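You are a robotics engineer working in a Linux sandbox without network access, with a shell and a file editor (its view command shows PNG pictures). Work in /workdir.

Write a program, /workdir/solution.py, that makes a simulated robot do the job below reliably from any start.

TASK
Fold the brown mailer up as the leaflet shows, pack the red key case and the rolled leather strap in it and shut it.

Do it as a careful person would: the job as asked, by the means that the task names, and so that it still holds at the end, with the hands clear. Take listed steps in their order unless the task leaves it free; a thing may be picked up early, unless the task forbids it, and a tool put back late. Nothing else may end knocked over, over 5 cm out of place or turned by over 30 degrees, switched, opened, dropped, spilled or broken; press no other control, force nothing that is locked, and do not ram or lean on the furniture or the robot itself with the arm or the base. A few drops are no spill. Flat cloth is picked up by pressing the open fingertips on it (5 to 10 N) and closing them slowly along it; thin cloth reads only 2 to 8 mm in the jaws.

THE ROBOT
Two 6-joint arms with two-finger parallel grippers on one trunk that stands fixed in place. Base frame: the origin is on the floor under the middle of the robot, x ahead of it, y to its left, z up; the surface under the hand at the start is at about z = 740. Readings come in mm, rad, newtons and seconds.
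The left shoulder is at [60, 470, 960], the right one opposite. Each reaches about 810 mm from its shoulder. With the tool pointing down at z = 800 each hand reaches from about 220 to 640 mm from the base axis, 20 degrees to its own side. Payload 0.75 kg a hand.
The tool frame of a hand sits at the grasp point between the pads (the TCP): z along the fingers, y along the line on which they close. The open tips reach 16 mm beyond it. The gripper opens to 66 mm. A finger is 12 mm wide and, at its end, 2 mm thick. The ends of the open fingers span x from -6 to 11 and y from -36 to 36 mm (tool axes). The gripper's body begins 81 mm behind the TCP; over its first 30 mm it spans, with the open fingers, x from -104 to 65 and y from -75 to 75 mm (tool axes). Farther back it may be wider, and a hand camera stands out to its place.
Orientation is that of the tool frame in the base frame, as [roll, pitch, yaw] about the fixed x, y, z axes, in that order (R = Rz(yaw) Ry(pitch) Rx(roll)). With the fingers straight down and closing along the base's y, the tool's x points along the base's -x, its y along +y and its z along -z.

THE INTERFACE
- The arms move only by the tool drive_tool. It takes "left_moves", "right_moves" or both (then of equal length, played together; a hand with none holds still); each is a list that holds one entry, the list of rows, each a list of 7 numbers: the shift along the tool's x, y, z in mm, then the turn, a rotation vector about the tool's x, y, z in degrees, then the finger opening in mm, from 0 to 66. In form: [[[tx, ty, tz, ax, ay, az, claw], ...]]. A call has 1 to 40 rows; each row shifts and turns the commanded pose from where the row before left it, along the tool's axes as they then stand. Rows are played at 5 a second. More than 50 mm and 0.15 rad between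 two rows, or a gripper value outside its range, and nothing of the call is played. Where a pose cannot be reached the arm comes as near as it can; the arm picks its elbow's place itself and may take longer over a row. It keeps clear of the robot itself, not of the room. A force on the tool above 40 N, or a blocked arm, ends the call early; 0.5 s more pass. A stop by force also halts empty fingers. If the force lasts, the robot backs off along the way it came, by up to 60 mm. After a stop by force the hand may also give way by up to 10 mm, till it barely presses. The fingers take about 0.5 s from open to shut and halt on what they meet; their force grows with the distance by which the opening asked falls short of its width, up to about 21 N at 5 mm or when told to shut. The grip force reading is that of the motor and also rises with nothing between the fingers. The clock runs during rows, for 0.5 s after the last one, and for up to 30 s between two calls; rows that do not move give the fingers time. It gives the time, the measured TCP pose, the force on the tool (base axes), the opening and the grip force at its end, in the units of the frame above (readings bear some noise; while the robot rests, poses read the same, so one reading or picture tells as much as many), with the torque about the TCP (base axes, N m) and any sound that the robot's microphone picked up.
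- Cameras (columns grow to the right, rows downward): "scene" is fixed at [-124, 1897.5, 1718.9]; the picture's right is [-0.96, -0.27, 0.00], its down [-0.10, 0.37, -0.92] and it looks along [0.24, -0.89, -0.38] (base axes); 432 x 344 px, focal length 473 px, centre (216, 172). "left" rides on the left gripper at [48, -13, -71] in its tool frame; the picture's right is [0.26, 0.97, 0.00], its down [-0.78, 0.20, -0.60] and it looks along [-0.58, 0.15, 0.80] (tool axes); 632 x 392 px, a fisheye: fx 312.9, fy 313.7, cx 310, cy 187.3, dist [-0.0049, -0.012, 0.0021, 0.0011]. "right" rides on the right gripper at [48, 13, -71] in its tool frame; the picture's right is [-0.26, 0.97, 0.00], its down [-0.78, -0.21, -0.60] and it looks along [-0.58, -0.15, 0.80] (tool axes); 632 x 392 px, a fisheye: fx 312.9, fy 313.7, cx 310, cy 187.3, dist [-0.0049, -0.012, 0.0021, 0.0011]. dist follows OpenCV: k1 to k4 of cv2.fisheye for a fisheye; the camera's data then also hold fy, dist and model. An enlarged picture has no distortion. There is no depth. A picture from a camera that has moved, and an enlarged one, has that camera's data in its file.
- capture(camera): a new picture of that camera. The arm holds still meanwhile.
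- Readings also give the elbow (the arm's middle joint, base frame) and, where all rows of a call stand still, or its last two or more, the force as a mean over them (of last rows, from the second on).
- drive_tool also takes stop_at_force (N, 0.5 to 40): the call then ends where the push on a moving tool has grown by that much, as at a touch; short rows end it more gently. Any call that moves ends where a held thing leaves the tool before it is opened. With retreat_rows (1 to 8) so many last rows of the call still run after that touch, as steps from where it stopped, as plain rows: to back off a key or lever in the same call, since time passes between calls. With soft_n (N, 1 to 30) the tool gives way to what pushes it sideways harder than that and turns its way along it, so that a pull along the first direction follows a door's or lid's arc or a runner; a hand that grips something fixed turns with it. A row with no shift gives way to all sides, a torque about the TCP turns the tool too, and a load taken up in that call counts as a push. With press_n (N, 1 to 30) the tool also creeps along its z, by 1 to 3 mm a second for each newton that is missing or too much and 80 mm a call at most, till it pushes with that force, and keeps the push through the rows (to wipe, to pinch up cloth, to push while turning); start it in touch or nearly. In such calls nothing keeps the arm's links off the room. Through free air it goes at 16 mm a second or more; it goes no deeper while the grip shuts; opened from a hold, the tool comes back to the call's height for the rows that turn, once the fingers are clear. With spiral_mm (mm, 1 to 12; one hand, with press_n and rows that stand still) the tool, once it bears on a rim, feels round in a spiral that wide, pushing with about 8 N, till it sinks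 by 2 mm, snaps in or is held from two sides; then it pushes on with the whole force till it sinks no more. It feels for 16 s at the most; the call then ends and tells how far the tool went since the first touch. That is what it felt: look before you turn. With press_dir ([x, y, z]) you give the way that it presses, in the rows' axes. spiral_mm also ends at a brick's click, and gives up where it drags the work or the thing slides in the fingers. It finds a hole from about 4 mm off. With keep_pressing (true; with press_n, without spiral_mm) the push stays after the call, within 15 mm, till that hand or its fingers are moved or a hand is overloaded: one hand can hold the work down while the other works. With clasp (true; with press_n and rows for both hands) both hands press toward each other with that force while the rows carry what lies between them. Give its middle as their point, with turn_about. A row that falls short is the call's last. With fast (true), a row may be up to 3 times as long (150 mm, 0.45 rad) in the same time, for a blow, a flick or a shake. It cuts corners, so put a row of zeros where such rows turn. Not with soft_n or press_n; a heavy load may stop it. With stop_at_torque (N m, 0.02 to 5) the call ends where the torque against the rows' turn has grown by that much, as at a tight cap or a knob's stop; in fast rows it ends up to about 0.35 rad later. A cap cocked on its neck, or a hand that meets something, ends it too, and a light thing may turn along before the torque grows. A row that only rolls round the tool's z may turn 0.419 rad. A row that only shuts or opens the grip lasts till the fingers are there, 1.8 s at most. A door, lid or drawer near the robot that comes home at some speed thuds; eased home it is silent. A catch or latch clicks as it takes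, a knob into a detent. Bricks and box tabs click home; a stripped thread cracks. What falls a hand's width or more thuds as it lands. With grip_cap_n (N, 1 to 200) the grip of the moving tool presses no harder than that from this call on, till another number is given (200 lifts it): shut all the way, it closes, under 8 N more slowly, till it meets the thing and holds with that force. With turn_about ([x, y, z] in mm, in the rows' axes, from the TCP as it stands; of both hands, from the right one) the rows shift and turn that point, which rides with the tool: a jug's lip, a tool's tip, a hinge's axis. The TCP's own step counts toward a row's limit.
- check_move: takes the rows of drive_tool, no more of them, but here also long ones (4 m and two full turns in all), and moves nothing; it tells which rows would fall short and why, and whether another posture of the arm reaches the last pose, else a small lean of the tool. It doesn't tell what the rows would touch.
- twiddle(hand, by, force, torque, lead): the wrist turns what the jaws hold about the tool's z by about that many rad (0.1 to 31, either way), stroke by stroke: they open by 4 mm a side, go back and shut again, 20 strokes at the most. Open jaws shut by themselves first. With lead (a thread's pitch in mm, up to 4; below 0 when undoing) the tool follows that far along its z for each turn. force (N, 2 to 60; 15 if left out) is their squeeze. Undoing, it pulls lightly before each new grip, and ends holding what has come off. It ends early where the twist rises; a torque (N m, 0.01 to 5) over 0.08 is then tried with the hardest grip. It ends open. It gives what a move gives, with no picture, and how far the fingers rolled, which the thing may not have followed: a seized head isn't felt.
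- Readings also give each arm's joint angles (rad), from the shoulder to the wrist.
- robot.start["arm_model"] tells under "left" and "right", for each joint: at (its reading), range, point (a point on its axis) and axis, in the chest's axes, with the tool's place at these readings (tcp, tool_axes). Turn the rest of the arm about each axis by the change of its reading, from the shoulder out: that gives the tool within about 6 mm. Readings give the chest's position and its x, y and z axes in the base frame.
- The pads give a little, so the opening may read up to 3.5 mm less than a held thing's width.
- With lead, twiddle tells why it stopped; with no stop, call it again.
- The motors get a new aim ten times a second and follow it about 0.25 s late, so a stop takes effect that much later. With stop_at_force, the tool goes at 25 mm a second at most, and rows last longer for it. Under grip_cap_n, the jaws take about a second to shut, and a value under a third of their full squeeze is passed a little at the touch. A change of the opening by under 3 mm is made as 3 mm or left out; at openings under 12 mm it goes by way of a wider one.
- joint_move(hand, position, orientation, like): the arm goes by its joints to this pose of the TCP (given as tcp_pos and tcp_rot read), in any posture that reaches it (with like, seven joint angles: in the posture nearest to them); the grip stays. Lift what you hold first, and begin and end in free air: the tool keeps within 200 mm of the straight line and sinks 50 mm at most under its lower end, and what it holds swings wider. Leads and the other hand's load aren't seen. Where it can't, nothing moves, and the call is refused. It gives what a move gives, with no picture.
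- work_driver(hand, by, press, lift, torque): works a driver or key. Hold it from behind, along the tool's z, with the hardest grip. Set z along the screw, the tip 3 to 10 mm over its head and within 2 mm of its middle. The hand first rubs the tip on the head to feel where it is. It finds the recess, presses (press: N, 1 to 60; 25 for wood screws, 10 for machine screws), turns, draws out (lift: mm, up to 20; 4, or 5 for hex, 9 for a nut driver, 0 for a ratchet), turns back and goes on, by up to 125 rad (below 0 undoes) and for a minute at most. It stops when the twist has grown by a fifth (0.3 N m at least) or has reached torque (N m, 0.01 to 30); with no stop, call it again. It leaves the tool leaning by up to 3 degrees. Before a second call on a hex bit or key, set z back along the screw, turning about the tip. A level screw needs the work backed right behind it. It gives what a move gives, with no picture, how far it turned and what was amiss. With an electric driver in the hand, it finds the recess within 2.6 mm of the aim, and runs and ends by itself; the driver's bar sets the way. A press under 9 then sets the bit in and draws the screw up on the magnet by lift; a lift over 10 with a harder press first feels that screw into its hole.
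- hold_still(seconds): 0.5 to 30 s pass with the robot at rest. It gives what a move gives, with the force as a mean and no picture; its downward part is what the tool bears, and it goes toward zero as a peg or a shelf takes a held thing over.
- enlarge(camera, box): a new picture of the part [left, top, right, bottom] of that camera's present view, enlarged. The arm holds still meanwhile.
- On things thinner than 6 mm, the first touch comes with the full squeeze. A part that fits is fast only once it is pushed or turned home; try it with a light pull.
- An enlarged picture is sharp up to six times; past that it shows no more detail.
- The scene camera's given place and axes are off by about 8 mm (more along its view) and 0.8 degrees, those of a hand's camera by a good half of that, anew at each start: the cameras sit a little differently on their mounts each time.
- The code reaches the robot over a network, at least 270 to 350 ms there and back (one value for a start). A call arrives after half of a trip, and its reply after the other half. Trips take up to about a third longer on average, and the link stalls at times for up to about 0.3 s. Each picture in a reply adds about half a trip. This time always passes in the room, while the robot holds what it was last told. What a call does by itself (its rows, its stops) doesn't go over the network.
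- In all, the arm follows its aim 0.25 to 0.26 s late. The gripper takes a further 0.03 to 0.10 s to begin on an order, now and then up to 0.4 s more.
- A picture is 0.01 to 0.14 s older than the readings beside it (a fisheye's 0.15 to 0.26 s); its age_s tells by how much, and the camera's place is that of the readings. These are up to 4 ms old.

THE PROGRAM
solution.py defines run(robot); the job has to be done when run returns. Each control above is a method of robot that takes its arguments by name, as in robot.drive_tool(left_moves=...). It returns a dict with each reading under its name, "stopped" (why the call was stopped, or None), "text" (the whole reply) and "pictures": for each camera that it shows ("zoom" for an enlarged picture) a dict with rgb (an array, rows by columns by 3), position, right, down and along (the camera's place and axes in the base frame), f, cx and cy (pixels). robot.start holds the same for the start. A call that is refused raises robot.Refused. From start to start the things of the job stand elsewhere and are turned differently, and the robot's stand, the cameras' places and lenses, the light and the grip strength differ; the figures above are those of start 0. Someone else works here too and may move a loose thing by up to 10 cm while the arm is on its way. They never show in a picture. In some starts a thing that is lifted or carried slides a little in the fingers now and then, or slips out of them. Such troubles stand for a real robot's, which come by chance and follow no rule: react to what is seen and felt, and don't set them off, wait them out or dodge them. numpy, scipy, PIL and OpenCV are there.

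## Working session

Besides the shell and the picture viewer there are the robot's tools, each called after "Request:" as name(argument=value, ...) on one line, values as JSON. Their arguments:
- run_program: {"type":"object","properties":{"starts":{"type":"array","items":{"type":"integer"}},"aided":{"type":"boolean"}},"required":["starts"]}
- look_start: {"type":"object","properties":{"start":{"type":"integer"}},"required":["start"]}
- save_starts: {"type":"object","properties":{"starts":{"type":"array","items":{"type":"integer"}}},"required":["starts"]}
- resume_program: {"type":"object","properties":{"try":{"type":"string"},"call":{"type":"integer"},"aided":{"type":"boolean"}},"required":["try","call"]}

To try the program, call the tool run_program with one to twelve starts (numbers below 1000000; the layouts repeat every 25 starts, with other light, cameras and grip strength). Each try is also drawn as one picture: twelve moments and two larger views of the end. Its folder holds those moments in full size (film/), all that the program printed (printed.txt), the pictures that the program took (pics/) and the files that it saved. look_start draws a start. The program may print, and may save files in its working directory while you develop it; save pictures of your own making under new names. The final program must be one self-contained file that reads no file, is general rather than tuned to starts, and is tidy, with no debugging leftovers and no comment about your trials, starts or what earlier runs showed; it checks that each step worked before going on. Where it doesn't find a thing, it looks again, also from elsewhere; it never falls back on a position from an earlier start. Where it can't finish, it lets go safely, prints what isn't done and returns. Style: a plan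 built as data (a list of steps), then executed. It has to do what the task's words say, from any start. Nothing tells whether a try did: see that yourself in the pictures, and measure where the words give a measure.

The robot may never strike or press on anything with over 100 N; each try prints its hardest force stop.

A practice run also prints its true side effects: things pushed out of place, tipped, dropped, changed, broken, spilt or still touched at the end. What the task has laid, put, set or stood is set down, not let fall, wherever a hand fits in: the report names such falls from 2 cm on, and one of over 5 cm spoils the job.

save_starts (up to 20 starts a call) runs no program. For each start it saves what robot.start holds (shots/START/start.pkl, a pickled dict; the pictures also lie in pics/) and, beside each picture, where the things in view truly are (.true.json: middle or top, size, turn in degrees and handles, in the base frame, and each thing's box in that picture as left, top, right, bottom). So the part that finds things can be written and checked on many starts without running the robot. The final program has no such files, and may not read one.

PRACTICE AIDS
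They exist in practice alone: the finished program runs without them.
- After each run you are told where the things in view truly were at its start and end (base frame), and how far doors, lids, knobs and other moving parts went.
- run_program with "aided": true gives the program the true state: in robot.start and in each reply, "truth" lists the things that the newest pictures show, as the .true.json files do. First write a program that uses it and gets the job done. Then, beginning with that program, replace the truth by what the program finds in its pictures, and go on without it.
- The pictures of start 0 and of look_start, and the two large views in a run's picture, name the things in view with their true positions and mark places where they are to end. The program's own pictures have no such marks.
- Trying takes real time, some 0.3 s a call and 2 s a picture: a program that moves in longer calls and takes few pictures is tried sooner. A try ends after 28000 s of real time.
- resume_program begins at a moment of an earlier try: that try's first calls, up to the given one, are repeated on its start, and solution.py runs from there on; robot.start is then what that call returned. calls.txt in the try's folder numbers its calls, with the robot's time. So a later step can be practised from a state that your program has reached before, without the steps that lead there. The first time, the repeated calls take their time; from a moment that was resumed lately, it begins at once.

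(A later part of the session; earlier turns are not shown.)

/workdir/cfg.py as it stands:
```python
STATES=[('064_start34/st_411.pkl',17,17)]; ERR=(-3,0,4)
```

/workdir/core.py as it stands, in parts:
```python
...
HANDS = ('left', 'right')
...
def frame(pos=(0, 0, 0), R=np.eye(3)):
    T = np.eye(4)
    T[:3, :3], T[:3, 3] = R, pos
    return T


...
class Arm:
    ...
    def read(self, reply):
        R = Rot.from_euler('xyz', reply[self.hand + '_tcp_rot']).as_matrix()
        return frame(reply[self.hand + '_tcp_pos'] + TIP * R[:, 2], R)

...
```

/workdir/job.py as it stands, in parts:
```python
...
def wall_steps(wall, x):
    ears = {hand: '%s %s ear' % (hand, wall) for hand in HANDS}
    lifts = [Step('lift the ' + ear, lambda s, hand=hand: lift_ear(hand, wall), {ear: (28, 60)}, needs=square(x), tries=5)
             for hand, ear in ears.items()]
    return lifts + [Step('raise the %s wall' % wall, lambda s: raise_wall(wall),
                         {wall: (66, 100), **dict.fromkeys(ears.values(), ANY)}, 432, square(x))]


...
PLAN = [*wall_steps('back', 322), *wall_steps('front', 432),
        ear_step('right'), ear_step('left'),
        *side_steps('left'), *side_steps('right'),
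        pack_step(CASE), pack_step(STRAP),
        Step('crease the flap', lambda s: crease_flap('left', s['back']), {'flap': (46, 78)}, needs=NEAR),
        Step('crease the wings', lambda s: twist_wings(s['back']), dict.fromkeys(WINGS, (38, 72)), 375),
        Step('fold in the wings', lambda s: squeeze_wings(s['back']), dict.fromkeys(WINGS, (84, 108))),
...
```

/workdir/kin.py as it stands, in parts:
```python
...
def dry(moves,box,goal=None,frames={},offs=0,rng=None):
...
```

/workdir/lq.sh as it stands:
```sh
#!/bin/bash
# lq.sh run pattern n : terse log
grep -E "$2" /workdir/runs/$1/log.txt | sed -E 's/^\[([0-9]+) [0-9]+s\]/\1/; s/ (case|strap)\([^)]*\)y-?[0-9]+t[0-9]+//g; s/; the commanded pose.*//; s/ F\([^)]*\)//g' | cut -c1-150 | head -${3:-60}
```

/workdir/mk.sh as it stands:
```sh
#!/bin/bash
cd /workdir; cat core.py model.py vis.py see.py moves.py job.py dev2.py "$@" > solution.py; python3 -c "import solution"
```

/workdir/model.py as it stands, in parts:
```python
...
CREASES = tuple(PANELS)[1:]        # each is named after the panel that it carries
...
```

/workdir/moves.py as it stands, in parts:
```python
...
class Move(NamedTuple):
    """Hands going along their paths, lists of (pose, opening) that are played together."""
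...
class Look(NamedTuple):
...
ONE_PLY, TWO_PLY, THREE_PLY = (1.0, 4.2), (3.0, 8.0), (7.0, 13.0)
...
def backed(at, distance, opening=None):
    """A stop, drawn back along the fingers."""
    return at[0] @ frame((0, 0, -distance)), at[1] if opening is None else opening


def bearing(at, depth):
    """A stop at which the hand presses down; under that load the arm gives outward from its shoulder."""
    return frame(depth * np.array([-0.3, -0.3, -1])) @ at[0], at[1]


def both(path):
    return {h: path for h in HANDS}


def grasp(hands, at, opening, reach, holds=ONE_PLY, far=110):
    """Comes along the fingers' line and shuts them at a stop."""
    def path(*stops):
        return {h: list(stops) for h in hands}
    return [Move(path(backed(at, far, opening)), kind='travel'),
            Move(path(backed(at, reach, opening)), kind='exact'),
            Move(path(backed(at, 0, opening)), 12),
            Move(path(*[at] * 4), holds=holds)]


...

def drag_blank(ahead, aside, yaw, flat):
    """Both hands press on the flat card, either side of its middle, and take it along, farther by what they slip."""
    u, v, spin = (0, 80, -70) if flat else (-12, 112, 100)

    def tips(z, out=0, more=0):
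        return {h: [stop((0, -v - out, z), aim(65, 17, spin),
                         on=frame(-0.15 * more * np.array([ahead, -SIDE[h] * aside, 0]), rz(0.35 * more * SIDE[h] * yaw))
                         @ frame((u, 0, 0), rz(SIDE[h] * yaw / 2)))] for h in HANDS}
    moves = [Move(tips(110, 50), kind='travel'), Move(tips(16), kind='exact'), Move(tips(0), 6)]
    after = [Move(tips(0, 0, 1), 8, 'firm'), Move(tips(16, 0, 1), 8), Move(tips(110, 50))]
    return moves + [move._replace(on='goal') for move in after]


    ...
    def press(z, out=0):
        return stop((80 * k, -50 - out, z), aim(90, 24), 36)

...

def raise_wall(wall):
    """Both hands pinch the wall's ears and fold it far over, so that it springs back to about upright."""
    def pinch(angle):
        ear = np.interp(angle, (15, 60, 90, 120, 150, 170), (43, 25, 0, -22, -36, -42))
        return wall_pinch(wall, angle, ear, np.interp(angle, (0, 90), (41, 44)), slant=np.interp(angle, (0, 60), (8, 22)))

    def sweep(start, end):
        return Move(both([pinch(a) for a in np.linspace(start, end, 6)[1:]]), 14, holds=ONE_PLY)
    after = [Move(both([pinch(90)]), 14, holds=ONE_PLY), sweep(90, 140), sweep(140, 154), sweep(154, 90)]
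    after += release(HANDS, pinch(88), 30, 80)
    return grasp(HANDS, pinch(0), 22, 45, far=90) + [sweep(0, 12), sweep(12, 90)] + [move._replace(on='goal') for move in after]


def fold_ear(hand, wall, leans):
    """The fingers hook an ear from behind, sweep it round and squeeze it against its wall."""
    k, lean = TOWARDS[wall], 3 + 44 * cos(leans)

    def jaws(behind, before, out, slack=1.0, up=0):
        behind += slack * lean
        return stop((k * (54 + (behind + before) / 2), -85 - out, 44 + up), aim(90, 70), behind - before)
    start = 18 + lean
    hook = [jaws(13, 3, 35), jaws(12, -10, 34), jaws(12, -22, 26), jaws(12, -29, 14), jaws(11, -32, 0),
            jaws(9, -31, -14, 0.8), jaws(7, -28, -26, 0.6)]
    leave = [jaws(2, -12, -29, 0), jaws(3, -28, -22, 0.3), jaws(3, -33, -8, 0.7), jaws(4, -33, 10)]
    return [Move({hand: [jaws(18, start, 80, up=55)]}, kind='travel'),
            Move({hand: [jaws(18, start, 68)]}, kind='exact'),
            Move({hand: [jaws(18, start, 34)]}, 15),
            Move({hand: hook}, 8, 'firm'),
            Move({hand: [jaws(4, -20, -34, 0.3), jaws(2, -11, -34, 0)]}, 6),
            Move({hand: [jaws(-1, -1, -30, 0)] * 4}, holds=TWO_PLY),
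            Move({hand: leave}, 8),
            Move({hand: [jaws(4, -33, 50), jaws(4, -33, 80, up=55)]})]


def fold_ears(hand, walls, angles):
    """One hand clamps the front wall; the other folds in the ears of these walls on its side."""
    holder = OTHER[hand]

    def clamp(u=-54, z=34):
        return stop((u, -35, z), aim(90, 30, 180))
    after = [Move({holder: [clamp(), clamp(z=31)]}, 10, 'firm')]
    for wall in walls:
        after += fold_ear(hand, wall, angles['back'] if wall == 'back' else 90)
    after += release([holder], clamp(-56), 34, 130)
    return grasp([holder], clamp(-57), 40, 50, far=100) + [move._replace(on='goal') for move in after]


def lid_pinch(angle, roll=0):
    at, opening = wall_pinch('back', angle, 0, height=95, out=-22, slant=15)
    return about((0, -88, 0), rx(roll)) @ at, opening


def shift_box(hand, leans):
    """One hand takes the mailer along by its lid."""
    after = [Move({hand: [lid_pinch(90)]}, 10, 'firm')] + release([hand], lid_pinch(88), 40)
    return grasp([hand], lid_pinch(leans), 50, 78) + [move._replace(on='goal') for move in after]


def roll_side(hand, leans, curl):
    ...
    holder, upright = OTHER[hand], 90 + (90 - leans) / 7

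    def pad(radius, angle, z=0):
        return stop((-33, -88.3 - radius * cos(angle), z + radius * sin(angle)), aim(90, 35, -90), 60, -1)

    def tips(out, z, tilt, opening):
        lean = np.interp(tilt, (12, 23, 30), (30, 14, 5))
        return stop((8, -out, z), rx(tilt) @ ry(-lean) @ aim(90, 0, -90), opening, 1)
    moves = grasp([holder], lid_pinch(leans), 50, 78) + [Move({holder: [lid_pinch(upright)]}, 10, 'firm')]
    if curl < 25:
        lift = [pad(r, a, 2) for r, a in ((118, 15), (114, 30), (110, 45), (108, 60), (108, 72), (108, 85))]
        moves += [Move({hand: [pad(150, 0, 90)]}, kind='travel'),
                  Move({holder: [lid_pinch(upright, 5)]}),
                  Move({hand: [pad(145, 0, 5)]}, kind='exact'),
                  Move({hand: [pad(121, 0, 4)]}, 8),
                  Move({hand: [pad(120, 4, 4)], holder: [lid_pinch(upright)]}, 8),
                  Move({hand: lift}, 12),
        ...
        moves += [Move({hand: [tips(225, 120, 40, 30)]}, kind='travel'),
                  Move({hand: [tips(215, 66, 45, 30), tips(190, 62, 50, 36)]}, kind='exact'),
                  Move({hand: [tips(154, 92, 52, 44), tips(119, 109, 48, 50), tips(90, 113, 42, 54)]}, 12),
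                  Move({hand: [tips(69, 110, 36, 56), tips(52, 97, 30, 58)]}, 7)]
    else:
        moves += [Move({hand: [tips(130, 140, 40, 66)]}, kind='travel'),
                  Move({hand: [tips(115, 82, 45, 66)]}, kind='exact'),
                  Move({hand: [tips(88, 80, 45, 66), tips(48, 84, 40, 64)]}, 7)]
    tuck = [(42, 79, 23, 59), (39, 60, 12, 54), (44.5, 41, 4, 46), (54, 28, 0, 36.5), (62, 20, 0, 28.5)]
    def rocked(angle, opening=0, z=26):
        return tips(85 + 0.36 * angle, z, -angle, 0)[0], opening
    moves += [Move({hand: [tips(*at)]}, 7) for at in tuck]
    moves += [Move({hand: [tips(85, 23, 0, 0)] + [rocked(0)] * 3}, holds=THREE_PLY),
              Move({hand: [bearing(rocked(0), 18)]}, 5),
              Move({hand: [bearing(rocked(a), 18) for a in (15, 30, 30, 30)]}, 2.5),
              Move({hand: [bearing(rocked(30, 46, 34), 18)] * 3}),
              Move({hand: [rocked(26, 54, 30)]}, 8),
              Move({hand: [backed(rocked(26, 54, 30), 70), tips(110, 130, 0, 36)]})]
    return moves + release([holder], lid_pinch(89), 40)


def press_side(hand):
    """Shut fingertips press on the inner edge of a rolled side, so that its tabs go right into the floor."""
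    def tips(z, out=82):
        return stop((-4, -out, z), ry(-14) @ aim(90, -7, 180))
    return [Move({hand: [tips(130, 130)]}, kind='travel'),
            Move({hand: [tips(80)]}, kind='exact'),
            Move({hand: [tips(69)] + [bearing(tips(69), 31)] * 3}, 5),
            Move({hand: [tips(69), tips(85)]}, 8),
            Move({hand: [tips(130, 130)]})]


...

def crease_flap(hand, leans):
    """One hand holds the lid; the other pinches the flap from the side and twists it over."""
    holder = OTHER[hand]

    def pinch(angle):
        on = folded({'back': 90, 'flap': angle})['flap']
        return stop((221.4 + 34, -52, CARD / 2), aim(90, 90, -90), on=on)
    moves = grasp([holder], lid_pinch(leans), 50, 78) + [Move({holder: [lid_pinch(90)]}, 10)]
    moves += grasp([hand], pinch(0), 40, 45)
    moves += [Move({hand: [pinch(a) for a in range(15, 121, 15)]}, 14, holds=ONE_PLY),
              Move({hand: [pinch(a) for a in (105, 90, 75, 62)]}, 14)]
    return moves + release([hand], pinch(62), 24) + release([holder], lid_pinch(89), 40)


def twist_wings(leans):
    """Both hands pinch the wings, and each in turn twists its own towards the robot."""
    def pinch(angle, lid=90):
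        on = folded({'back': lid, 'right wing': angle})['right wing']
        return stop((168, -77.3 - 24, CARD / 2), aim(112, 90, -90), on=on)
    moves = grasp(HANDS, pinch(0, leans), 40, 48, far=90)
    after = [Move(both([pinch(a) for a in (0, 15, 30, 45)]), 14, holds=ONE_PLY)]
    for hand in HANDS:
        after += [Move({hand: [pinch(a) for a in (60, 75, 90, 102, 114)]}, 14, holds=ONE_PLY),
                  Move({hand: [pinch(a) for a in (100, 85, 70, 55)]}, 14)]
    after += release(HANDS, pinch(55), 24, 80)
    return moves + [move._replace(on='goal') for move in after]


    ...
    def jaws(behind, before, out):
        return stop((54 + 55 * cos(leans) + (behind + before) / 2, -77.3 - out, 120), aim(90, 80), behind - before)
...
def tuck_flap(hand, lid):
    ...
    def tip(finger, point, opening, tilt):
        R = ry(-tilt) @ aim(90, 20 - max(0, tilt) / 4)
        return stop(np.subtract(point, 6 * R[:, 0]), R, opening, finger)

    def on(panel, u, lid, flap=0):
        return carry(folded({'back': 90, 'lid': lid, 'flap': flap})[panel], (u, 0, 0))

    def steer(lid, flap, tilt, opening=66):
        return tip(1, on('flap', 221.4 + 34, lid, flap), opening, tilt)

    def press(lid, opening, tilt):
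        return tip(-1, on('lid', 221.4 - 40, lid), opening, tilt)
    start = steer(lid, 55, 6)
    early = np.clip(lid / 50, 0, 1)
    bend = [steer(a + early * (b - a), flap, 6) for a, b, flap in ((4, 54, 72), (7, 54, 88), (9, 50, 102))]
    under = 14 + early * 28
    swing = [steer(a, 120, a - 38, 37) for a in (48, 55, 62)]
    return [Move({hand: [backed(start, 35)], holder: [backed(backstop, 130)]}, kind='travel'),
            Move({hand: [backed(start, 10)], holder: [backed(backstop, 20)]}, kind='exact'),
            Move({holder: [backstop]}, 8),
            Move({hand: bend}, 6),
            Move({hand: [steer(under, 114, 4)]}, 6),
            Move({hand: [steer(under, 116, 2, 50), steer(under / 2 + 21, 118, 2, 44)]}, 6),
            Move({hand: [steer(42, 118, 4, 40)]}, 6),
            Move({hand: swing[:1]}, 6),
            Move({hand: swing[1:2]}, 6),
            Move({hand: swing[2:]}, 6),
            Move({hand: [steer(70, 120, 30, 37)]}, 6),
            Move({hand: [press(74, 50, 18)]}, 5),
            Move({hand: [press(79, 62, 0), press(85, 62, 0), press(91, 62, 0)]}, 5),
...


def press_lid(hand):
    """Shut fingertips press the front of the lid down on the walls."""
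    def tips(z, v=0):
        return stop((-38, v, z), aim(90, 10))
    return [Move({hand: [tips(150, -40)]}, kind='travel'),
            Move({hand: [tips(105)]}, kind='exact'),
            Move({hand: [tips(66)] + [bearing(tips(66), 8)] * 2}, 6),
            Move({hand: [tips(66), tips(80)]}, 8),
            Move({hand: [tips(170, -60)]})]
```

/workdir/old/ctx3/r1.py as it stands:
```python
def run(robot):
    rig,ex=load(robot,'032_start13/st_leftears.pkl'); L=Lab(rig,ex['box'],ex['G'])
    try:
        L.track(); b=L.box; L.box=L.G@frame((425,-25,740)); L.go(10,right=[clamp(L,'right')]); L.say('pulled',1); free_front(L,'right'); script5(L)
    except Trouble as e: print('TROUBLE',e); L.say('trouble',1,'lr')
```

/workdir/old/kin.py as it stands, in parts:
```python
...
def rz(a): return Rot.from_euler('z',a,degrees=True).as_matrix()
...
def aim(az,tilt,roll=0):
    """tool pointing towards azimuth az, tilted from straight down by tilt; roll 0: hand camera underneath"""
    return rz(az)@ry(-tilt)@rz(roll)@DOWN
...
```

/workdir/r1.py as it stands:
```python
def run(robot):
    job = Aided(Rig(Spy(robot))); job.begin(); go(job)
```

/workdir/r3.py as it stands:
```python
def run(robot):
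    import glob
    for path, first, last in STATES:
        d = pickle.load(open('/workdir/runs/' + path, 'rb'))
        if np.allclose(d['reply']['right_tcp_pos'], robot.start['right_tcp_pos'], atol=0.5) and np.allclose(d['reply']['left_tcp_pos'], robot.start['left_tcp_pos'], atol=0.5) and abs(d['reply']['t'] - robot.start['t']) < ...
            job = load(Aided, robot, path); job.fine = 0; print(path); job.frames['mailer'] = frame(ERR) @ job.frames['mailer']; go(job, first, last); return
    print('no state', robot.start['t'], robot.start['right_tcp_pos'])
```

```bash
cd /workdir; python3 - <<'E'
s=open('moves.py').read()
a=s.index("    start = steer(lid, 55, 6)"); b=s.index("def press_lid(")
s=s[:a]+'''    start = steer(lid, 55, 6)
    under = [(4, 72), (7, 88), (9, 102), (14, 116)] if lid < 22 else [(lid + 6, 74), (lid + 6, 92), (lid, 108), (40, 122)]
    pinch = [steer(*under[-1], 2, 50), steer(under[-1][0] / 2 + 21, 122, 2, 43), steer(42, 122, 4, 39)]
    swing = [steer(a, 122, min(a - 38, 30), 35.5) for a in (50, 58, 66, 76)]
    return [Move({hand: [backed(start, 35)], holder: [backed(backstop, 130)]}, kind='travel'),
            Move({hand: [backed(start, 10)], holder: [backed(backstop, 20)]}, kind='exact'),
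            Move({holder: [backstop]}, 8),
            Move({hand: [steer(a, flap, 6) for a, flap in under]}, 6),
            Move({hand: pinch}, 6),
            Move({hand: swing[:2]}, 6),
            Move({hand: swing[2:]}, 6),
            Move({hand: [press(79, 39, 20), press(81, 45, 12)]}, 5),
            Move({hand: [press(83, 60, 4), press(88, 62, 0), press(94, 62, 0)]}, 5),
            Move({hand: [tip(-1, (-10, 0, 90), 62, 0)], holder: [backed(backstop, 20)]}, 10),
            Move({hand: [tip(-1, (-10, -60, 170), 62, 0)], holder: [backed(backstop, 130)]})]


'''+s[b:]
open('moves.py','w').write(s)
E
./mk.sh cfg.py r3.py
```

```text
(no output)
```

Request:
resume_program(try="064_start34", call=411, aided=true)

```text
start 34: the program ran to its end; ended at 970 s after 21 calls; force stops 0; side effects: none; picture: runs/067_start34/film.png
truly, at the start (base frame, mm): brown mailer middle [342.0, -122.0, 741.0], turned -81.0 degrees; red key case middle [401.0, -435.0, 748.0], turned 165.0 degrees; brown mailer inside top [346.0, -122.0, 743.0], turned -81.0 degrees; rolled leather strap middle [370.0, 283.0, 751.0], turned -90.0 degrees; brown mailer left outer wall middle [322.0, -4.0, 741.0], turned to -0.0 degrees (shut 90.0, open 0.0); brown mailer left wall top middle [317.0, 30.0, 741.0], turned to 0.0 degrees (shut 90.0, open 0.0); brown mailer left back ear middle [407.0, -2.0, 741.0], turned to 0.0 degrees (shut 90.0, open 0.0); brown mailer left inner wall middle [311.0, 64.0, 741.0], turned to 0.0 degrees (shut 90.0, open 0.0); brown mailer left front ear middle [241.0, -29.0, 741.0], turned to -0.0 degrees (shut 90.0, open 0.0); brown mailer right inner wall middle [372.0, -309.0, 741.0], turned to 0.0 degrees (shut 90.0,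 open 0.0); brown mailer left lid wing middle [493.0, 4.0, 741.0], turned to 0.0 degrees (shut 90.0, open 0.0); brown mailer right wall top middle [367.0, -275.0, 741.0], turned to 0.0 degrees (shut 90.0, open 0.0); brown mailer back wall middle [426.0, -109.0, 741.0], turned to -0.0 degrees (shut 90.0, open 0.0); brown mailer right outer wall middle [361.0, -241.0, 741.0], turned to -0.0 degrees (shut 90.0, open 0.0); brown mailer right back ear middle [442.0, -216.0, 741.0], turned to 0.0 degrees (shut 90.0, open 0.0); brown mailer front wall middle [258.0, -136.0, 741.0], turned to 0.0 degrees (shut 90.0, open 0.0)
truly, at the end (base frame, mm): brown mailer right wall top middle [384.0, -94.0, 804.0], turned to 93.0 degrees (shut 90.0, open 0.0); brown mailer left wall top middle [385.0, 77.0, 805.0], turned to 83.3 degrees (shut 90.0, open 0.0); brown mailer right lid wing middle [383.0, -85.0, 783.0], turned to 92.0 degrees (shut 90.0, open 0.0); brown mailer right outer wall middle [384.0, -97.0, 773.0], turned to 89.6 degrees (shut 90.0, open 0.0); brown mailer left lid wing middle [384.0, 67.0, 783.0], turned to 92.5 degrees (shut 90.0, open 0.0); brown mailer left outer wall middle [385.0, 80.0, 773.0], turned to 89.6 degrees (shut 90.0, open 0.0); brown mailer tuck flap middle [333.0, -8.0, 780.0], turned to 92.7 degrees (shut 90.0, open 0.0); brown mailer lid middle [384.0, -9.0, 806.0], turned to 86.9 degrees (shut 90.0, open 0.0); brown mailer front wall middle [330.0, -8.0, 773.0], turned to 89.2 degrees (shut 90.0, open 0.0)
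truly, parts that move: brown mailer left outer wall turns from 90 (shut) to 0 (open) degrees: -0 at the start, -0 to 89.6 on the way, 89.6 at the end; brown mailer left wall top turns from 90 (shut) to 0 (open) degrees: 0 at the start, 0 to 83.4 on the way, 83.3 at the end; brown mailer left back ear turns from 90 (shut) to 0 (open) degrees: 0 at the start, 0 to 0 on the way, 0 at the end; brown mailer left inner wall turns from 90 (shut) to 0 (open) degrees: 0 at the start, 0 to 96 on the way, 96 at the end; brown mailer left front ear turns from 90 (shut) to 0 (open) degrees: -0 at the start, -0 to -0 on the way, -0 at the end; brown mailer right inner wall turns from 90 (shut) to 0 (open) degrees: 0 at the start, 0 to 86.4 on the way, 86.4 at the end; brown mailer left lid wing turns from 90 (shut) to 0 (open) degrees: 0 at the start, 0 to 92.7 on the way, 92.5 at the end; brown mailer right wall top turns from 90 (shut) to 0 (open) degrees: 0 at the start, 0 to 93 on the way, 93 at the end
064_start34/st_411.pkl
all done 969
```

```bash
cd /workdir; ./lq.sh 067_start34 's17 ([2-9]|1[0-9])|TEXT|SEE|BAD' 40; echo "STATES=[('064_start34/st_411.pkl',17,17)]; ERR=(3,0,-4)" > cfg.py; ./mk.sh cfg.py r3.py
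```

```text
417 s17 2p box(380 -8 0)y0t0  |l e(1 1 0) w0.0
418 s17 3p flap=107 lid=7 |r e(1 1 6) w66.0
419 s17 4p flap=118 lid=28 |r e(4 1 10) w39.2
  TEXT 420 ['stopped in row 2 (right hand): the held thing left the tool
  TEXT 422 ['stopped in row 2 (right hand): the held thing left the tool
424 s17 5p box(378 -6 0)y0t0 flap=124 lid=48 |r e(0 3 8) w35.6
425 s17 6p box(386 -6 0)y-1t0 flap=118 lid=74 |r e(-2 3 2) w35.9
426 s17 7p box(386 -7 0)y0t0 flap=102 lid=73 |r e(3 1 3) w45.4
427 s17 8p box(385 -8 0)y0t0 flap=93 lid=86 |r e(5 0 3) w60.5
428 s17 9p box(384 -9 0)y0t0  |r e(3 -2 -1) w60.4 |l e(3 1 2) w0.0
429 s17 10p  |r e(1 0 0) w60.4 |l e(2 3 4) w0.0
  SEE cover 0.979 (385 -8 -0.7) lid 88/87 flap 100/93 Rtop 83/93 Rinner 94/86
```

Request:
resume_program(try="064_start34", call=411, aided=true)

```text
start 34: the program ran to its end; ended at 967 s after 19 calls; force stops 0; side effects: none; picture: runs/068_start34/film.png
truly, at the start (base frame, mm): brown mailer middle [342.0, -122.0, 741.0], turned -81.0 degrees; red key case middle [401.0, -435.0, 748.0], turned 165.0 degrees; brown mailer inside top [346.0, -122.0, 743.0], turned -81.0 degrees; rolled leather strap middle [370.0, 283.0, 751.0], turned -90.0 degrees; brown mailer left outer wall middle [322.0, -4.0, 741.0], turned to -0.0 degrees (shut 90.0, open 0.0); brown mailer left wall top middle [317.0, 30.0, 741.0], turned to 0.0 degrees (shut 90.0, open 0.0); brown mailer left back ear middle [407.0, -2.0, 741.0], turned to 0.0 degrees (shut 90.0, open 0.0); brown mailer left inner wall middle [311.0, 64.0, 741.0], turned to 0.0 degrees (shut 90.0, open 0.0); brown mailer left front ear middle [241.0, -29.0, 741.0], turned to -0.0 degrees (shut 90.0, open 0.0); brown mailer right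 inner wall middle [372.0, -309.0, 741.0], turned to 0.0 degrees (shut 90.0, open 0.0); brown mailer left lid wing middle [493.0, 4.0, 741.0], turned to 0.0 degrees (shut 90.0, open 0.0); brown mailer right wall top middle [367.0, -275.0, 741.0], turned to 0.0 degrees (shut 90.0, open 0.0); brown mailer back wall middle [426.0, -109.0, 741.0], turned to -0.0 degrees (shut 90.0, open 0.0); brown mailer right outer wall middle [361.0, -241.0, 741.0], turned to -0.0 degrees (shut 90.0, open 0.0); brown mailer right back ear middle [442.0, -216.0, 741.0], turned to 0.0 degrees (shut 90.0, open 0.0); brown mailer front wall middle [258.0, -136.0, 741.0], turned to 0.0 degrees (shut 90.0, open 0.0)
truly, at the end (base frame, mm): brown mailer right wall top middle [381.0, -93.0, 804.0], turned to 92.9 degrees (shut 90.0, open 0.0); brown mailer left wall top middle [388.0, 77.0, 805.0], turned to 83.2 degrees (shut 90.0, open 0.0); brown mailer right outer wall middle [380.0, -96.0, 773.0], turned to 89.6 degrees (shut 90.0, open 0.0); brown mailer right lid wing middle [382.0, -84.0, 779.0], turned to 92.1 degrees (shut 90.0, open 0.0); brown mailer right inner wall middle [381.0, -89.0, 773.0], turned to 86.5 degrees (shut 90.0, open 0.0); brown mailer left outer wall middle [388.0, 81.0, 773.0], turned to 89.6 degrees (shut 90.0, open 0.0); brown mailer left inner wall middle [388.0, 74.0, 774.0], turned to 96.1 degrees (shut 90.0, open 0.0); brown mailer lid middle [385.0, -8.0, 802.0], turned to 91.3 degrees (shut 90.0, open 0.0); brown mailer front wall middle [330.0, -5.0, 773.0], turned to 89.4 degrees (shut 90.0, open 0.0); brown mailer back wall middle [438.0, -10.0, 773.0], turned to 91.0 degrees (shut 90.0, open 0.0)
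truly, parts that move: brown mailer left outer wall turns from 90 (shut) to 0 (open) degrees: -0 at the start, -0 to 89.6 on the way, 89.6 at the end; brown mailer left wall top turns from 90 (shut) to 0 (open) degrees: 0 at the start, 0 to 83.4 on the way, 83.2 at the end; brown mailer left back ear turns from 90 (shut) to 0 (open) degrees: 0 at the start, 0 to 0 on the way, 0 at the end; brown mailer left inner wall turns from 90 (shut) to 0 (open) degrees: 0 at the start, 0 to 96.1 on the way, 96.1 at the end; brown mailer left front ear turns from 90 (shut) to 0 (open) degrees: -0 at the start, -0 to -0 on the way, -0 at the end; brown mailer right inner wall turns from 90 (shut) to 0 (open) degrees: 0 at the start, 0 to 86.5 on the way, 86.5 at the end; brown mailer left lid wing turns from 90 (shut) to 0 (open) degrees: 0 at the start, 0 to 92.7 on the way, 92.5 at the end; brown mailer right wall top turns from 90 (shut) to 0 (open) degrees: 0 at the start, 0 to 93 on the way, 92.9 at the end
064_start34/st_411.pkl
all done 966
```

```bash
cd /workdir; ./lq.sh 068_start34 's17 ([2-9]|1[0-9])|TEXT|SEE|BAD' 40
```

```text
417 s17 2p  |l e(0 2 0) w0.0
418 s17 3p box(383 -8 0)y-1t0 flap=120 lid=8 |r e(-2 3 3) w66.0
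419 s17 4p box(383 -8 0)y-2t0 flap=130 lid=27 |r e(6 2 12) w38.6
  TEXT 420 ['stopped in row 3 (right hand): the held thing left the tool
422 s17 5p box(379 -7 0)y-2t0 flap=136 lid=48 |r e(3 3 9) w35.8
423 s17 6p box(382 -6 0)y-2t0 lid=76 |r e(-1 4 6) w36.6
424 s17 7p box(384 -7 0)y-2t0 flap=113 |r e(2 4 5) w46.1
425 s17 8p box(384 -8 0)y-2t0 flap=88 lid=92 |r e(5 2 6) w61.4
426 s17 9p  |r e(2 -1 0) w63.2 |l e(2 2 3) w0.0
427 s17 10p  |r e(2 1 2) w63.2 |l e(2 4 4) w0.0
  SEE cover 0.973 (385 -7 -2.7) lid 92/91 flap 90/88 Rtop 83/93 Rinner 94/86
```

```bash
cd /workdir; sed -i 's/min(a - 38, 30), 35.5)/min(a - 38, 30), 36.5)/' moves.py; echo "## 35 ears"; awk '/^== 6/{f=1} /^== 7/{f=0} f' runs/064_start35/log.txt | sed -E 's/^\[([0-9]+) [0-9]+s\]/\1/' | cut -c1-150 | head -16; echo "## 33 ears"; awk '/^== 6/{f=1} /^== 7/{f=0} f' runs/064_start33/log.txt | sed -E 's/^\[([0-9]+) [0-9]+s\]/\1/' | cut -c1-150 | sed -n 6,13p; echo "## 35 roll";  awk '/^== 10/{f=1} /^== 11/{f=0} f' runs/064_start35/log.txt | sed -E 's/^\[([0-9]+) [0-9]+s\]/\1/' | cut -c1-150 | sed -n 8,28p; echo "## 36 roll";  awk '/^== 10/{f=1} /^== 11/{f=0} f' runs/064_start36/log.txt | sed -E 's/^\[([0-9]+) [0-9]+s\]/\1/' | cut -c1-150 | sed -n 13,30p
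```

```text
## 35 ears
== 6 fold in the right ears (call 142)
143 s6 0t  |l e(0 2 0) F(-6 6 1) w40.0
145 s6 1e  |l e(-1 0 0) F(-6 5 2) w40.0
146 s6 2p  |l e(0 2 0) F(-6 6 4) w40.0
147 s6 3p box(426 -19 1)y0t0 back=72 front=89 |l e(0 0 1) F(-4 4 4) w2.0
148 s6 4f box(427 -20 0)y0t0  |l e(2 0 4) F(-6 8 8) w2.0
149 s6 5t  |r e(-1 0 1) F(-7 -1 4) w0.0
151 s6 6e box(428 -20 0)y0t0  |r e(0 0 -1) F(-8 -2 5) w0.0
152 s6 7p box(428 -21 0)y0t0  |r e(0 0 -1) F(-7 -2 5) w0.0
156 s6 8f box(431 -17 1)y3t0 back=93 front=91 RbackE=123 |r e(13 -11 -1) F(9 0 -1) w45.2
157 s6 9p box(434 -15 0)y5t0 back=92 front=89 |r e(-3 5 0) F(-8 -2 6) w43.2
158 s6 10p box(434 -16 0)y5t0  |r e(-6 9 0) F(-9 0 6) w43.5
  LET GO
159 let go box(431 -15 0)y5t0 back=78 front=81 RbackE=71
160 s6 0t  |l e(1 -1 0) F(7 -6 -1) w65.5 |r e(1 2 1) F(6 4 -1) w66.0
162 look 
## 33 ears
144 s6 4f box(424 -15 1)y0t0  |l e(1 -1 2) F(1 -1 6) w1.9
145 s6 5t box(424 -15 0)y0t0  |r e(0 -2 -3) F(-8 -2 3) w0.0
147 s6 6e  |r e(1 0 0) F(-7 -2 4) w0.0
148 s6 7p  |r e(-1 1 -1) F(-7 -2 4) w0.0
152 s6 8f box(426 -11 0)y3t0 back=82 RbackE=118 |r e(19 -17 2) F(8 -4 -4) w45.2
153 s6 9p box(425 -12 0)y2t0 back=93 RbackE=164 |r e(6 -5 0) F(-7 -4 4) w11.2
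154 s6 10p box(424 -13 0)y1t0 back=90 RbackE=172 |r e(4 -3 0) F(-5 -4 5) w5.3
155 s6 11p box(423 -14 0)y1t0 back=78 RbackE=94 |r e(0 -1 -2) F(7 4 -8) w52.4
## 35 roll
297 s10 6p box(379 -13 8)y0t5  |l e(0 1 4) F(1 -1 5) w2.0
301 s10 7e box(380 -14 8)y0t5  |r e(0 0 -1) F(0 -1 -4) w60.0
302 s10 8p box(380 -13 8)y0t5  |r e(2 1 1) F(-4 -3 4) w60.0
303 s10 9p box(380 -14 2)y0t1 lid=1 Rinner=4 Router=8 Rtop=4 |r e(3 1 1) F(4 1 -6) w60.2 |l e(2 1 4) F(0 2 -4) w2.0
304 s10 10p box(381 -12 1)y-1t0 Rinner=6 Rtop=7 |r e(1 0 1) F(-5 -5 1) w60.2
305 s10 11p box(381 -13 1)y-1t0 Rinner=1 Router=37 Rtop=1 |r e(2 1 1) F(6 4 -5) w60.0
306 s10 12t box(382 -14 1)y-1t1  |r e(1 1 2) F(-5 -2 2) w30.0
307 s10 13e box(382 -14 1)y0t1  |r e(0 1 0) F(-5 -1 4) w36.0
308 s10 14p box(383 -14 1)y0t1 Rinner=3 Router=88 Rtop=4 |r e(2 0 1) F(0 -2 -4) w53.8
309 s10 15p box(383 -13 1)y-1t1 Rinner=14 Router=90 Rtop=36 |r e(4 -1 3) F(-4 -6 5) w56.8
310 s10 16p box(383 -13 2)y-1t1 Ltop=93 Rtop=63 |r e(4 0 3) F(-4 -6 3) w59.5
311 s10 17p box(381 -14 2)y-1t1 Rinner=10 Rtop=92 |r e(1 0 1) F(-3 -6 3) w53.8
312 s10 18p box(382 -11 2)y-1t1 Rinner=24 Rtop=99 |r e(1 2 4) F(-2 -6 5) w46.0
  TEXT 313 ['stopped in row 3 (right hand): the held thing left the tool; the commanded pose is now the measured one']
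314 s10 19p box(382 -10 3)y-1t1 back=88 RbackE=95 Rinner=45 |r e(1 4 5) F(5 6 -4) w36.5
315 s10 20p box(384 -8 2)y-1t1 Rinner=56 |r e(3 5 10) F(-1 -1 6) w27.5
316 s10 21p box(382 -14 3)y-1t1 back=91 RbackE=89 RfrontE=89 Rinner=79 Router=89 Rtop=87 |r e(0 4 9) F(2 1 -5) w18.2
  LET GO
317 let go box(370 -2 0)y-6t0 lid=0 Rinner=40 Router=52 Rtop=57
318 s10 0t  |l e(1 3 -2) F(6 -6 1) w66.0 |r e(0 2 7) F(5 5 0) w66.0
320 look 
## 36 roll
292 s10 11p box(377 -10 1)y1t1 Rinner=1 Router=37 Rtop=1 |r e(-2 2 -3) F(6 3 -5) w60.0
293 s10 12t box(378 -11 2)y1t1  |r e(-1 1 -1) F(-6 -1 1) w29.9
294 s10 13e box(379 -11 2)y1t1  |r e(1 0 0) F(-5 -1 3) w36.0
295 s10 14p box(379 -11 2)y1t2 back=91 Rinner=3 Router=88 Rtop=4 |r e(0 1 -3) F(0 -3 -6) w53.9
296 s10 15p box(380 -10 2)y1t2 front=86 lid=0 Rinner=14 Router=90 Rtop=38 |r e(2 -2 0) F(-6 -6 3) w56.8
297 s10 16p box(379 -11 2)y0t2 Rtop=70 |r e(-1 -1 -3) F(-1 -2 4) w60.0
298 s10 17p box(379 -11 3)y0t2 Rinner=10 Rtop=97 |r e(-2 0 -1) F(-2 -4 5) w53.9
299 s10 18p box(379 -10 3)y1t2 front=88 Rinner=32 Rtop=99 |r e(-3 1 -2) F(-4 -7 4) w46.1
300 s10 19p box(378 -9 3)y1t1 lid=1 RfrontE=93 Rinner=51 |r e(-4 2 -2) F(-5 -6 4) w34.8
301 s10 20p box(377 -10 3)y1t2 back=89 RbackE=92 Rinner=61 |r e(-5 2 -3) F(1 3 5) w29.9
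302 s10 21p box(376 -12 5)y1t1 RbackE=90 RfrontE=90 Rinner=109 Rtop=71 {90.0 71.2 180.1} |r e(-6 -1 -5) F(5 8 -7) w8.4
303 s10 22p box(377 -10 3)y1t2  {90.3 71.8 180.1} |r e(1 7 10) F(-2 0 18) w8.4
  TEXT 304 ['heard: click, click']
304 s10 23p box(380 -9 5)y-1t3 back=92 lid=-1 Rinner=99 Rtop=82 {90.4 81.6 180.4} |r e(0 14 14) F(-8 -13 24) w24.1
  TEXT 305 ['stopped in row 2 (right hand): the force on the tool passed its limit at 40 N (the readings are from after the stop); the commanded pose 
  LET GO
306 let go box(366 2 0)y-4t0 back=89 Rinner=97
307 s10 0t lid=0 |l e(-1 3 0) F(6 -6 1) w66.1 |r e(0 3 7) F(5 5 1) w66.1
```

```bash
cd /workdir; for s in 33 34 35 36 37 39; do grep -E " s(8|10) (21|22|23|24|25)p| s(9|11) 2p|heard" runs/064_start$s/log.txt | sed -E 's/^\[([0-9]+) [0-9]+s\]//; s/box\([^)]*\)y-?[0-9]+//; s/ [A-Za-z]+=-?[0-9]+//g; s/ +TEXT [0-9]+ ..heard:/ /; s/\|[lr] //' | awk -v s=$s '/ 21p/{printf "\n%s ", s} /22p|25p/{next} {printf "%s", $0}' | sed -E 's/s(8|10|9|11) //g; s/ +/ /g; s/\{[0-9.]+ ([0-9]+)[^}]*\}/{\1}/g'; done
```

```text
33 21p t1 {69} e(1 1 -1) F(4 -8 -6) w8.5 click, click'] 23p t1 {82} e(4 -12 14) F(-3 7 13) w25.7 24p t2 e(3 -1 6) F(6 -11 -2) w45.7 2p t0 e(10 -11 28) F(-1 -3 32) w0.0
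33 21p t2 {72} e(-1 -2 0) F(3 6 -5) w8.3 click, click'] 23p t3 {86} e(3 14 19) F(-6 -13 20) w23.5 24p t3 e(2 1 7) F(6 10 -1) w46.4 2p e(9 10 27) F(-2 1 37) w0.0
34 21p t1 {68} e(-1 2 -2) F(4 -10 -8) w8.4 23p t1 {73} e(4 -9 12) F(-5 11 14) w27.1 24p t2 e(3 -4 6) F(6 -12 -1) w46.1 click, click'] 2p {83} e(9 -10 29) F(0 -2 32) w0.0
34 21p t3 {70} e(1 -2 3) F(4 6 -3) w8.6 click, click'] 23p t3 {80} e(3 13 19) F(-8 -12 20) w23.8 24p t3 e(2 2 7) F(5 10 0) w45.8 2p e(11 9 26) F(1 2 33) w0.0
35 21p t1 {69} e(-2 1 -3) F(1 -3 -6) w8.5 click, click'] 23p t2 {79} e(4 -10 12) F(-5 11 15) w27.2 24p t2 e(4 -3 6) F(6 -12 -1) w46.5 2p t0 e(9 -11 28) F(1 -2 34) w0.0
35 21p t1 e(0 4 9) F(2 1 -5) w18.2 click, click'] 2p e(9 11 27) F(-1 1 34) w0.0
36 21p t1 {69} e(-4 1 -4) F(4 -8 -8) w8.4 23p t1 {78} e(1 -11 13) F(-5 11 18) w25.5 24p t1 e(0 -4 5) F(6 -11 -1) w45.5 click, click'] 2p {85} e(11 -11 29) F(-2 0 36) w0.0
36 21p t1 {71} e(-6 -1 -5) F(5 8 -7) w8.4 click, click'] 23p t3 {81} e(0 14 14) F(-8 -13 24) w24.1 2p t0 e(8 9 27) F(2 3 30) w0.0
37 21p t1 {68} e(0 2 -1) F(6 -10 -8) w8.3 click, click'] 23p t1 {79} e(2 -10 13) F(-3 8 11) w26.0 24p t2 e(2 1 6) F(7 -14 -2) w46.1 2p e(10 -9 28) F(-1 -1 35) w0.0
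37 21p t2 {70} e(2 -1 1) F(4 4 -4) w8.4 click, click'] 23p t2 {84} e(5 14 19) F(-8 -13 21) w23.1 24p t2 e(4 7 10) F(6 11 2) w46.1 2p e(9 10 27) F(1 3 32) w0.0
39 21p t1 {68} e(-4 1 -3) F(5 -9 -8) w8.1 23p t2 {77} e(2 -12 13) F(-4 11 14) w26.1 24p t2 e(2 -5 7) F(4 -9 0) w46.2 click, click'] 2p t0 {84} e(10 -10 30) F(0 -2 36) w0.0
39 21p t1 {69} e(0 -2 -2) F(5 8 -8) w8.4 click, click'] 23p t2 {81} e(5 13 17) F(-7 -14 20) w23.4 24p t2 e(4 4 6) F(6 9 0) w46.2 2p e(9 10 26) F(-2 1 35) w0.0
```

```bash
cd /workdir; python3 - <<'E'
s=open('moves.py').read()
def rep(a,b,n=1):
    global s
    assert s.count(a)>=1,a
    s=s.replace(a,b)
a=s.index("def grasp("); b=s.index("def drag_blank(")
s=s[:a]+'''def grasp(stops, opening, reach, far=110):
    """Hands come along their fingers' line, and shut them on the card at their stops."""
    def paths(distance, opening, rows=1):
        return {h: [backed(at, distance, opening)] * rows for h, at in stops.items()}
    return [Move(paths(far, opening), kind='travel'),
            Move(paths(reach, opening), kind='exact'),
            Move(paths(0, opening), 12),
            Move(paths(0, 0, 4), holds=ONE_PLY)]


def release(stops, opening, far=110):
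    return [Move({h: [at] + [backed(at, 0, opening)] * 3 for h, at in stops.items()}, 10),
            Move({h: [backed(at, far, opening)] for h, at in stops.items()})]


def at_goal(moves):
    """Moves made with the mailer where the step is to take it."""
    return [move._replace(on='goal') for move in moves]


'''+s[b:]
rep("[move._replace(on='goal') for move in after]","at_goal(after)")
rep("def raise_wall(wall):","def raise_wall(wall, stands):")
rep("release(HANDS, pinch(88), 30, 80)","release(both(pinch(88)), 30, 80)")
rep("""    return grasp(HANDS, pinch(0), 22, 45, far=90) + [sweep(0, 12), sweep(12, 90)] + at_goal(after)""",
"""    start = stands if stands > 4 else 0
    moves = grasp(both(pinch(start)), 22 + start / 3, 45, far=90) + [sweep(start, start + 12), sweep(start + 12, 90)]
    return moves + at_goal(after)""")
rep("release([holder], clamp(-56), 34, 130)","release({holder: clamp(-56)}, 34, 130)")
rep("grasp([holder], clamp(-57), 40, 50, far=100)","grasp({holder: clamp(-57)}, 40, 50, far=100)")
rep("release([hand], lid_pinch(88), 40)","release({hand: lid_pinch(88)}, 40)")
rep("grasp([hand], lid_pinch(leans), 50, 78)","grasp({hand: lid_pinch(leans)}, 50, 78)")
rep("grasp([holder], lid_pinch(leans), 50, 78)","grasp({holder: lid_pinch(leans)}, 50, 78)")
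rep("release([holder], lid_pinch(89), 40)","release({holder: lid_pinch(89)}, 40)")
rep("def crease_flap(hand, leans):","def crease_flap(hand, leans, bent):")
rep("grasp([hand], pinch(0), 40, 45)","grasp({hand: pinch(bent)}, 40, 45)")
rep("release([hand], pinch(62), 24)","release({hand: pinch(62)}, 24)")
rep("def twist_wings(leans):","def twist_wings(leans, bent):")
rep("grasp(HANDS, pinch(0, leans), 40, 48, far=90)","grasp({h: pinch(bent[h], leans) for h in HANDS}, 40, 48, far=90)")
rep("release(HANDS, pinch(55), 24, 80)","release(both(pinch(55)), 24, 80)")
rep("""jaws(12, -29, 14), jaws(11, -32, 0),
            jaws(9, -31, -14, 0.8), jaws(7, -28, -26, 0.6)]""","""jaws(12, -29, 14), jaws(11, -31, 0),
            jaws(9, -29, -13, 0.8), jaws(3, -25, -24, 0.2)]""")
rep("[jaws(4, -20, -34, 0.3), jaws(2, -11, -34, 0)]}, 6)","[jaws(2, -18, -28, 0), jaws(2, -10, -30, 0)]}, 6)")
rep("[tips(69)] + [bearing(tips(69), 31)] * 3}, 5)","([tips(69)] + [bearing(tips(69), 30)] * 4) * 2}, 5)")
rep("""(62, 20, 0, 28.5)]
    def rocked(angle, opening=0, z=26):
        return tips(85 + 0.36 * angle, z, -angle, 0)[0], opening
""","""(62, 20, 0, 28.5)]
""")
rep("""aim(90, 0, -90), opening, 1)
""","""aim(90, 0, -90), opening, 1)

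    def rocked(angle, opening=0, z=26):
        return tips(85 + 0.36 * angle, z, -angle, 0)[0], opening
""")
open('moves.py','w').write(s)
s=open('job.py').read()
rep("raise_wall(wall),","raise_wall(wall, s[wall]),")
rep("crease_flap('left', s['back'])","crease_flap('left', s['back'], s['flap'])")
rep("""twist_wings(s['back']), dict""","""twist_wings(s['back'], {h: s[h + ' wing'] for h in HANDS}),
             dict""")
open('job.py','w').write(s)
E
grep -n "grasp(\|release(" moves.py | cut -c1-140; ./mk.sh r1.py
cat > k8.py <<'E'
exec(open('kin.py').read())
F=lambda x,y=-15,a=0: frame((x,y,740),rz(a))
S=dict.fromkeys(CREASES,0); S.update(x=382,y=-15,yaw=0,back=80)
for k,st in enumerate(PLAN):
    x={0:322,1:322,2:322}.get(k,432 if k<6 else 425 if k<8 else 382)
    s={**S,'back':0 if k<3 else 80}
    print(k,st.name,dry(st.moves(s),F(x),F(st.goal or x),frames={'key case':F(360,-400,30),'leather strap':F(370,283,-60)})[0])
for w,x in (('back',380),('back',325),('front',432)):
    print(w,[dry(raise_wall(w,a),F(x),F(432))[0].split(' pitch')[0] for a in (10,30,50,64)])
print([dry(crease_flap('left',88,a),F(382))[0].split(' pitch')[0] for a in (20,45)],[dry(twist_wings(88,dict(left=a,right=b)),F(382))[0].split(' pitch')[0] for a,b in ((55,0),(20,55))])
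E
python3 k8.py
```

```text
43:def grasp(stops, opening, reach, far=110):
53:def release(stops, opening, far=110):
112:    after += release(both(pinch(88)), 30, 80)
114:    moves = grasp(both(pinch(start)), 22 + start / 3, 45, far=90) + [sweep(start, start + 12), sweep(start + 12, 90)]
148:    after += release({holder: clamp(-56)}, 34, 130)
149:    return grasp({holder: clamp(-57)}, 40, 50, far=100) + at_goal(after)
159:    after = [Move({hand: [lid_pinch(90)]}, 10, 'firm')] + release({hand: lid_pinch(88)}, 40)
160:    return grasp({hand: lid_pinch(leans)}, 50, 78) + at_goal(after)
178:    moves = grasp({holder: lid_pinch(leans)}, 50, 78) + [Move({holder: [lid_pinch(upright)]}, 10, 'firm')]
205:    return moves + release({holder: lid_pinch(89)}, 40)
264:    moves = grasp({holder: lid_pinch(leans)}, 50, 78) + [Move({holder: [lid_pinch(90)]}, 10)]
265:    moves += grasp({hand: pinch(bent)}, 40, 45)
268:    return moves + release({hand: pinch(62)}, 24) + release({holder: lid_pinch(89)}, 40)
276:    moves = grasp({h: pinch(bent[h], leans) for h in HANDS}, 40, 48, far=90)
281:    after += release(both(pinch(55)), 24, 80)
0 lift the left back ear margin 25@2r pitch 33@2r step 3@7r
1 lift the right back ear margin 22@2l pitch 35@2l step 3@7l
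2 raise the back wall margin 15@7l pitch 35@8l step 9@5l
3 lift the left front ear margin 29@2r pitch 27@2r step 4@7r
4 lift the right front ear margin 25@4r pitch 28@2l step 3@7l
5 raise the front wall margin 25@10l pitch 30@4l step 10@7l
6 fold in the right ears margin 7@14r[  19   52   77  104   66 -167] pitch 32@3l step 3@14r
7 fold in the left ears margin 8@14l pitch 30@2r step 3@1r
8 roll the left side over its ears margin 12@23l pitch 23@17l step 8@26l
9 press the left side home margin 14@2l pitch 57@2l step 3@1l
10 roll the right side over its ears margin 17@23r pitch 20@17r step 9@17r
11 press the right side home margin 14@2r pitch 53@2r step 3@1r
12 pack the key case margin 17@11r pitch 8@5r step 10@7r
13 pack the leather strap margin 10@11l pitch 17@5l step 5@9l
14 crease the flap margin 20@12l pitch 63@4r step 5@9l
15 crease the wings margin 15@5l pitch 40@4l step 12@4l
16 fold in the wings margin 23@3l pitch 63@3l step 3@1r
17 tuck in the flap margin 10@2l pitch 32@7r step 4@6r
18 press the lid home margin 28@2r pitch 53@2r step 3@4r
back ['margin 15@7l', 'margin 15@7l', 'margin 15@7l', 'margin 15@7l']
back ['margin 15@7l', 'margin 15@7l', 'margin 15@7l', 'margin 15@7l']
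front ['margin 25@10l', 'margin 25@5l', 'margin 25@5l', 'margin 25@5l']
['margin 20@12l', 'margin 20@12l'] ['margin 15@5l', 'margin 15@5l']
```

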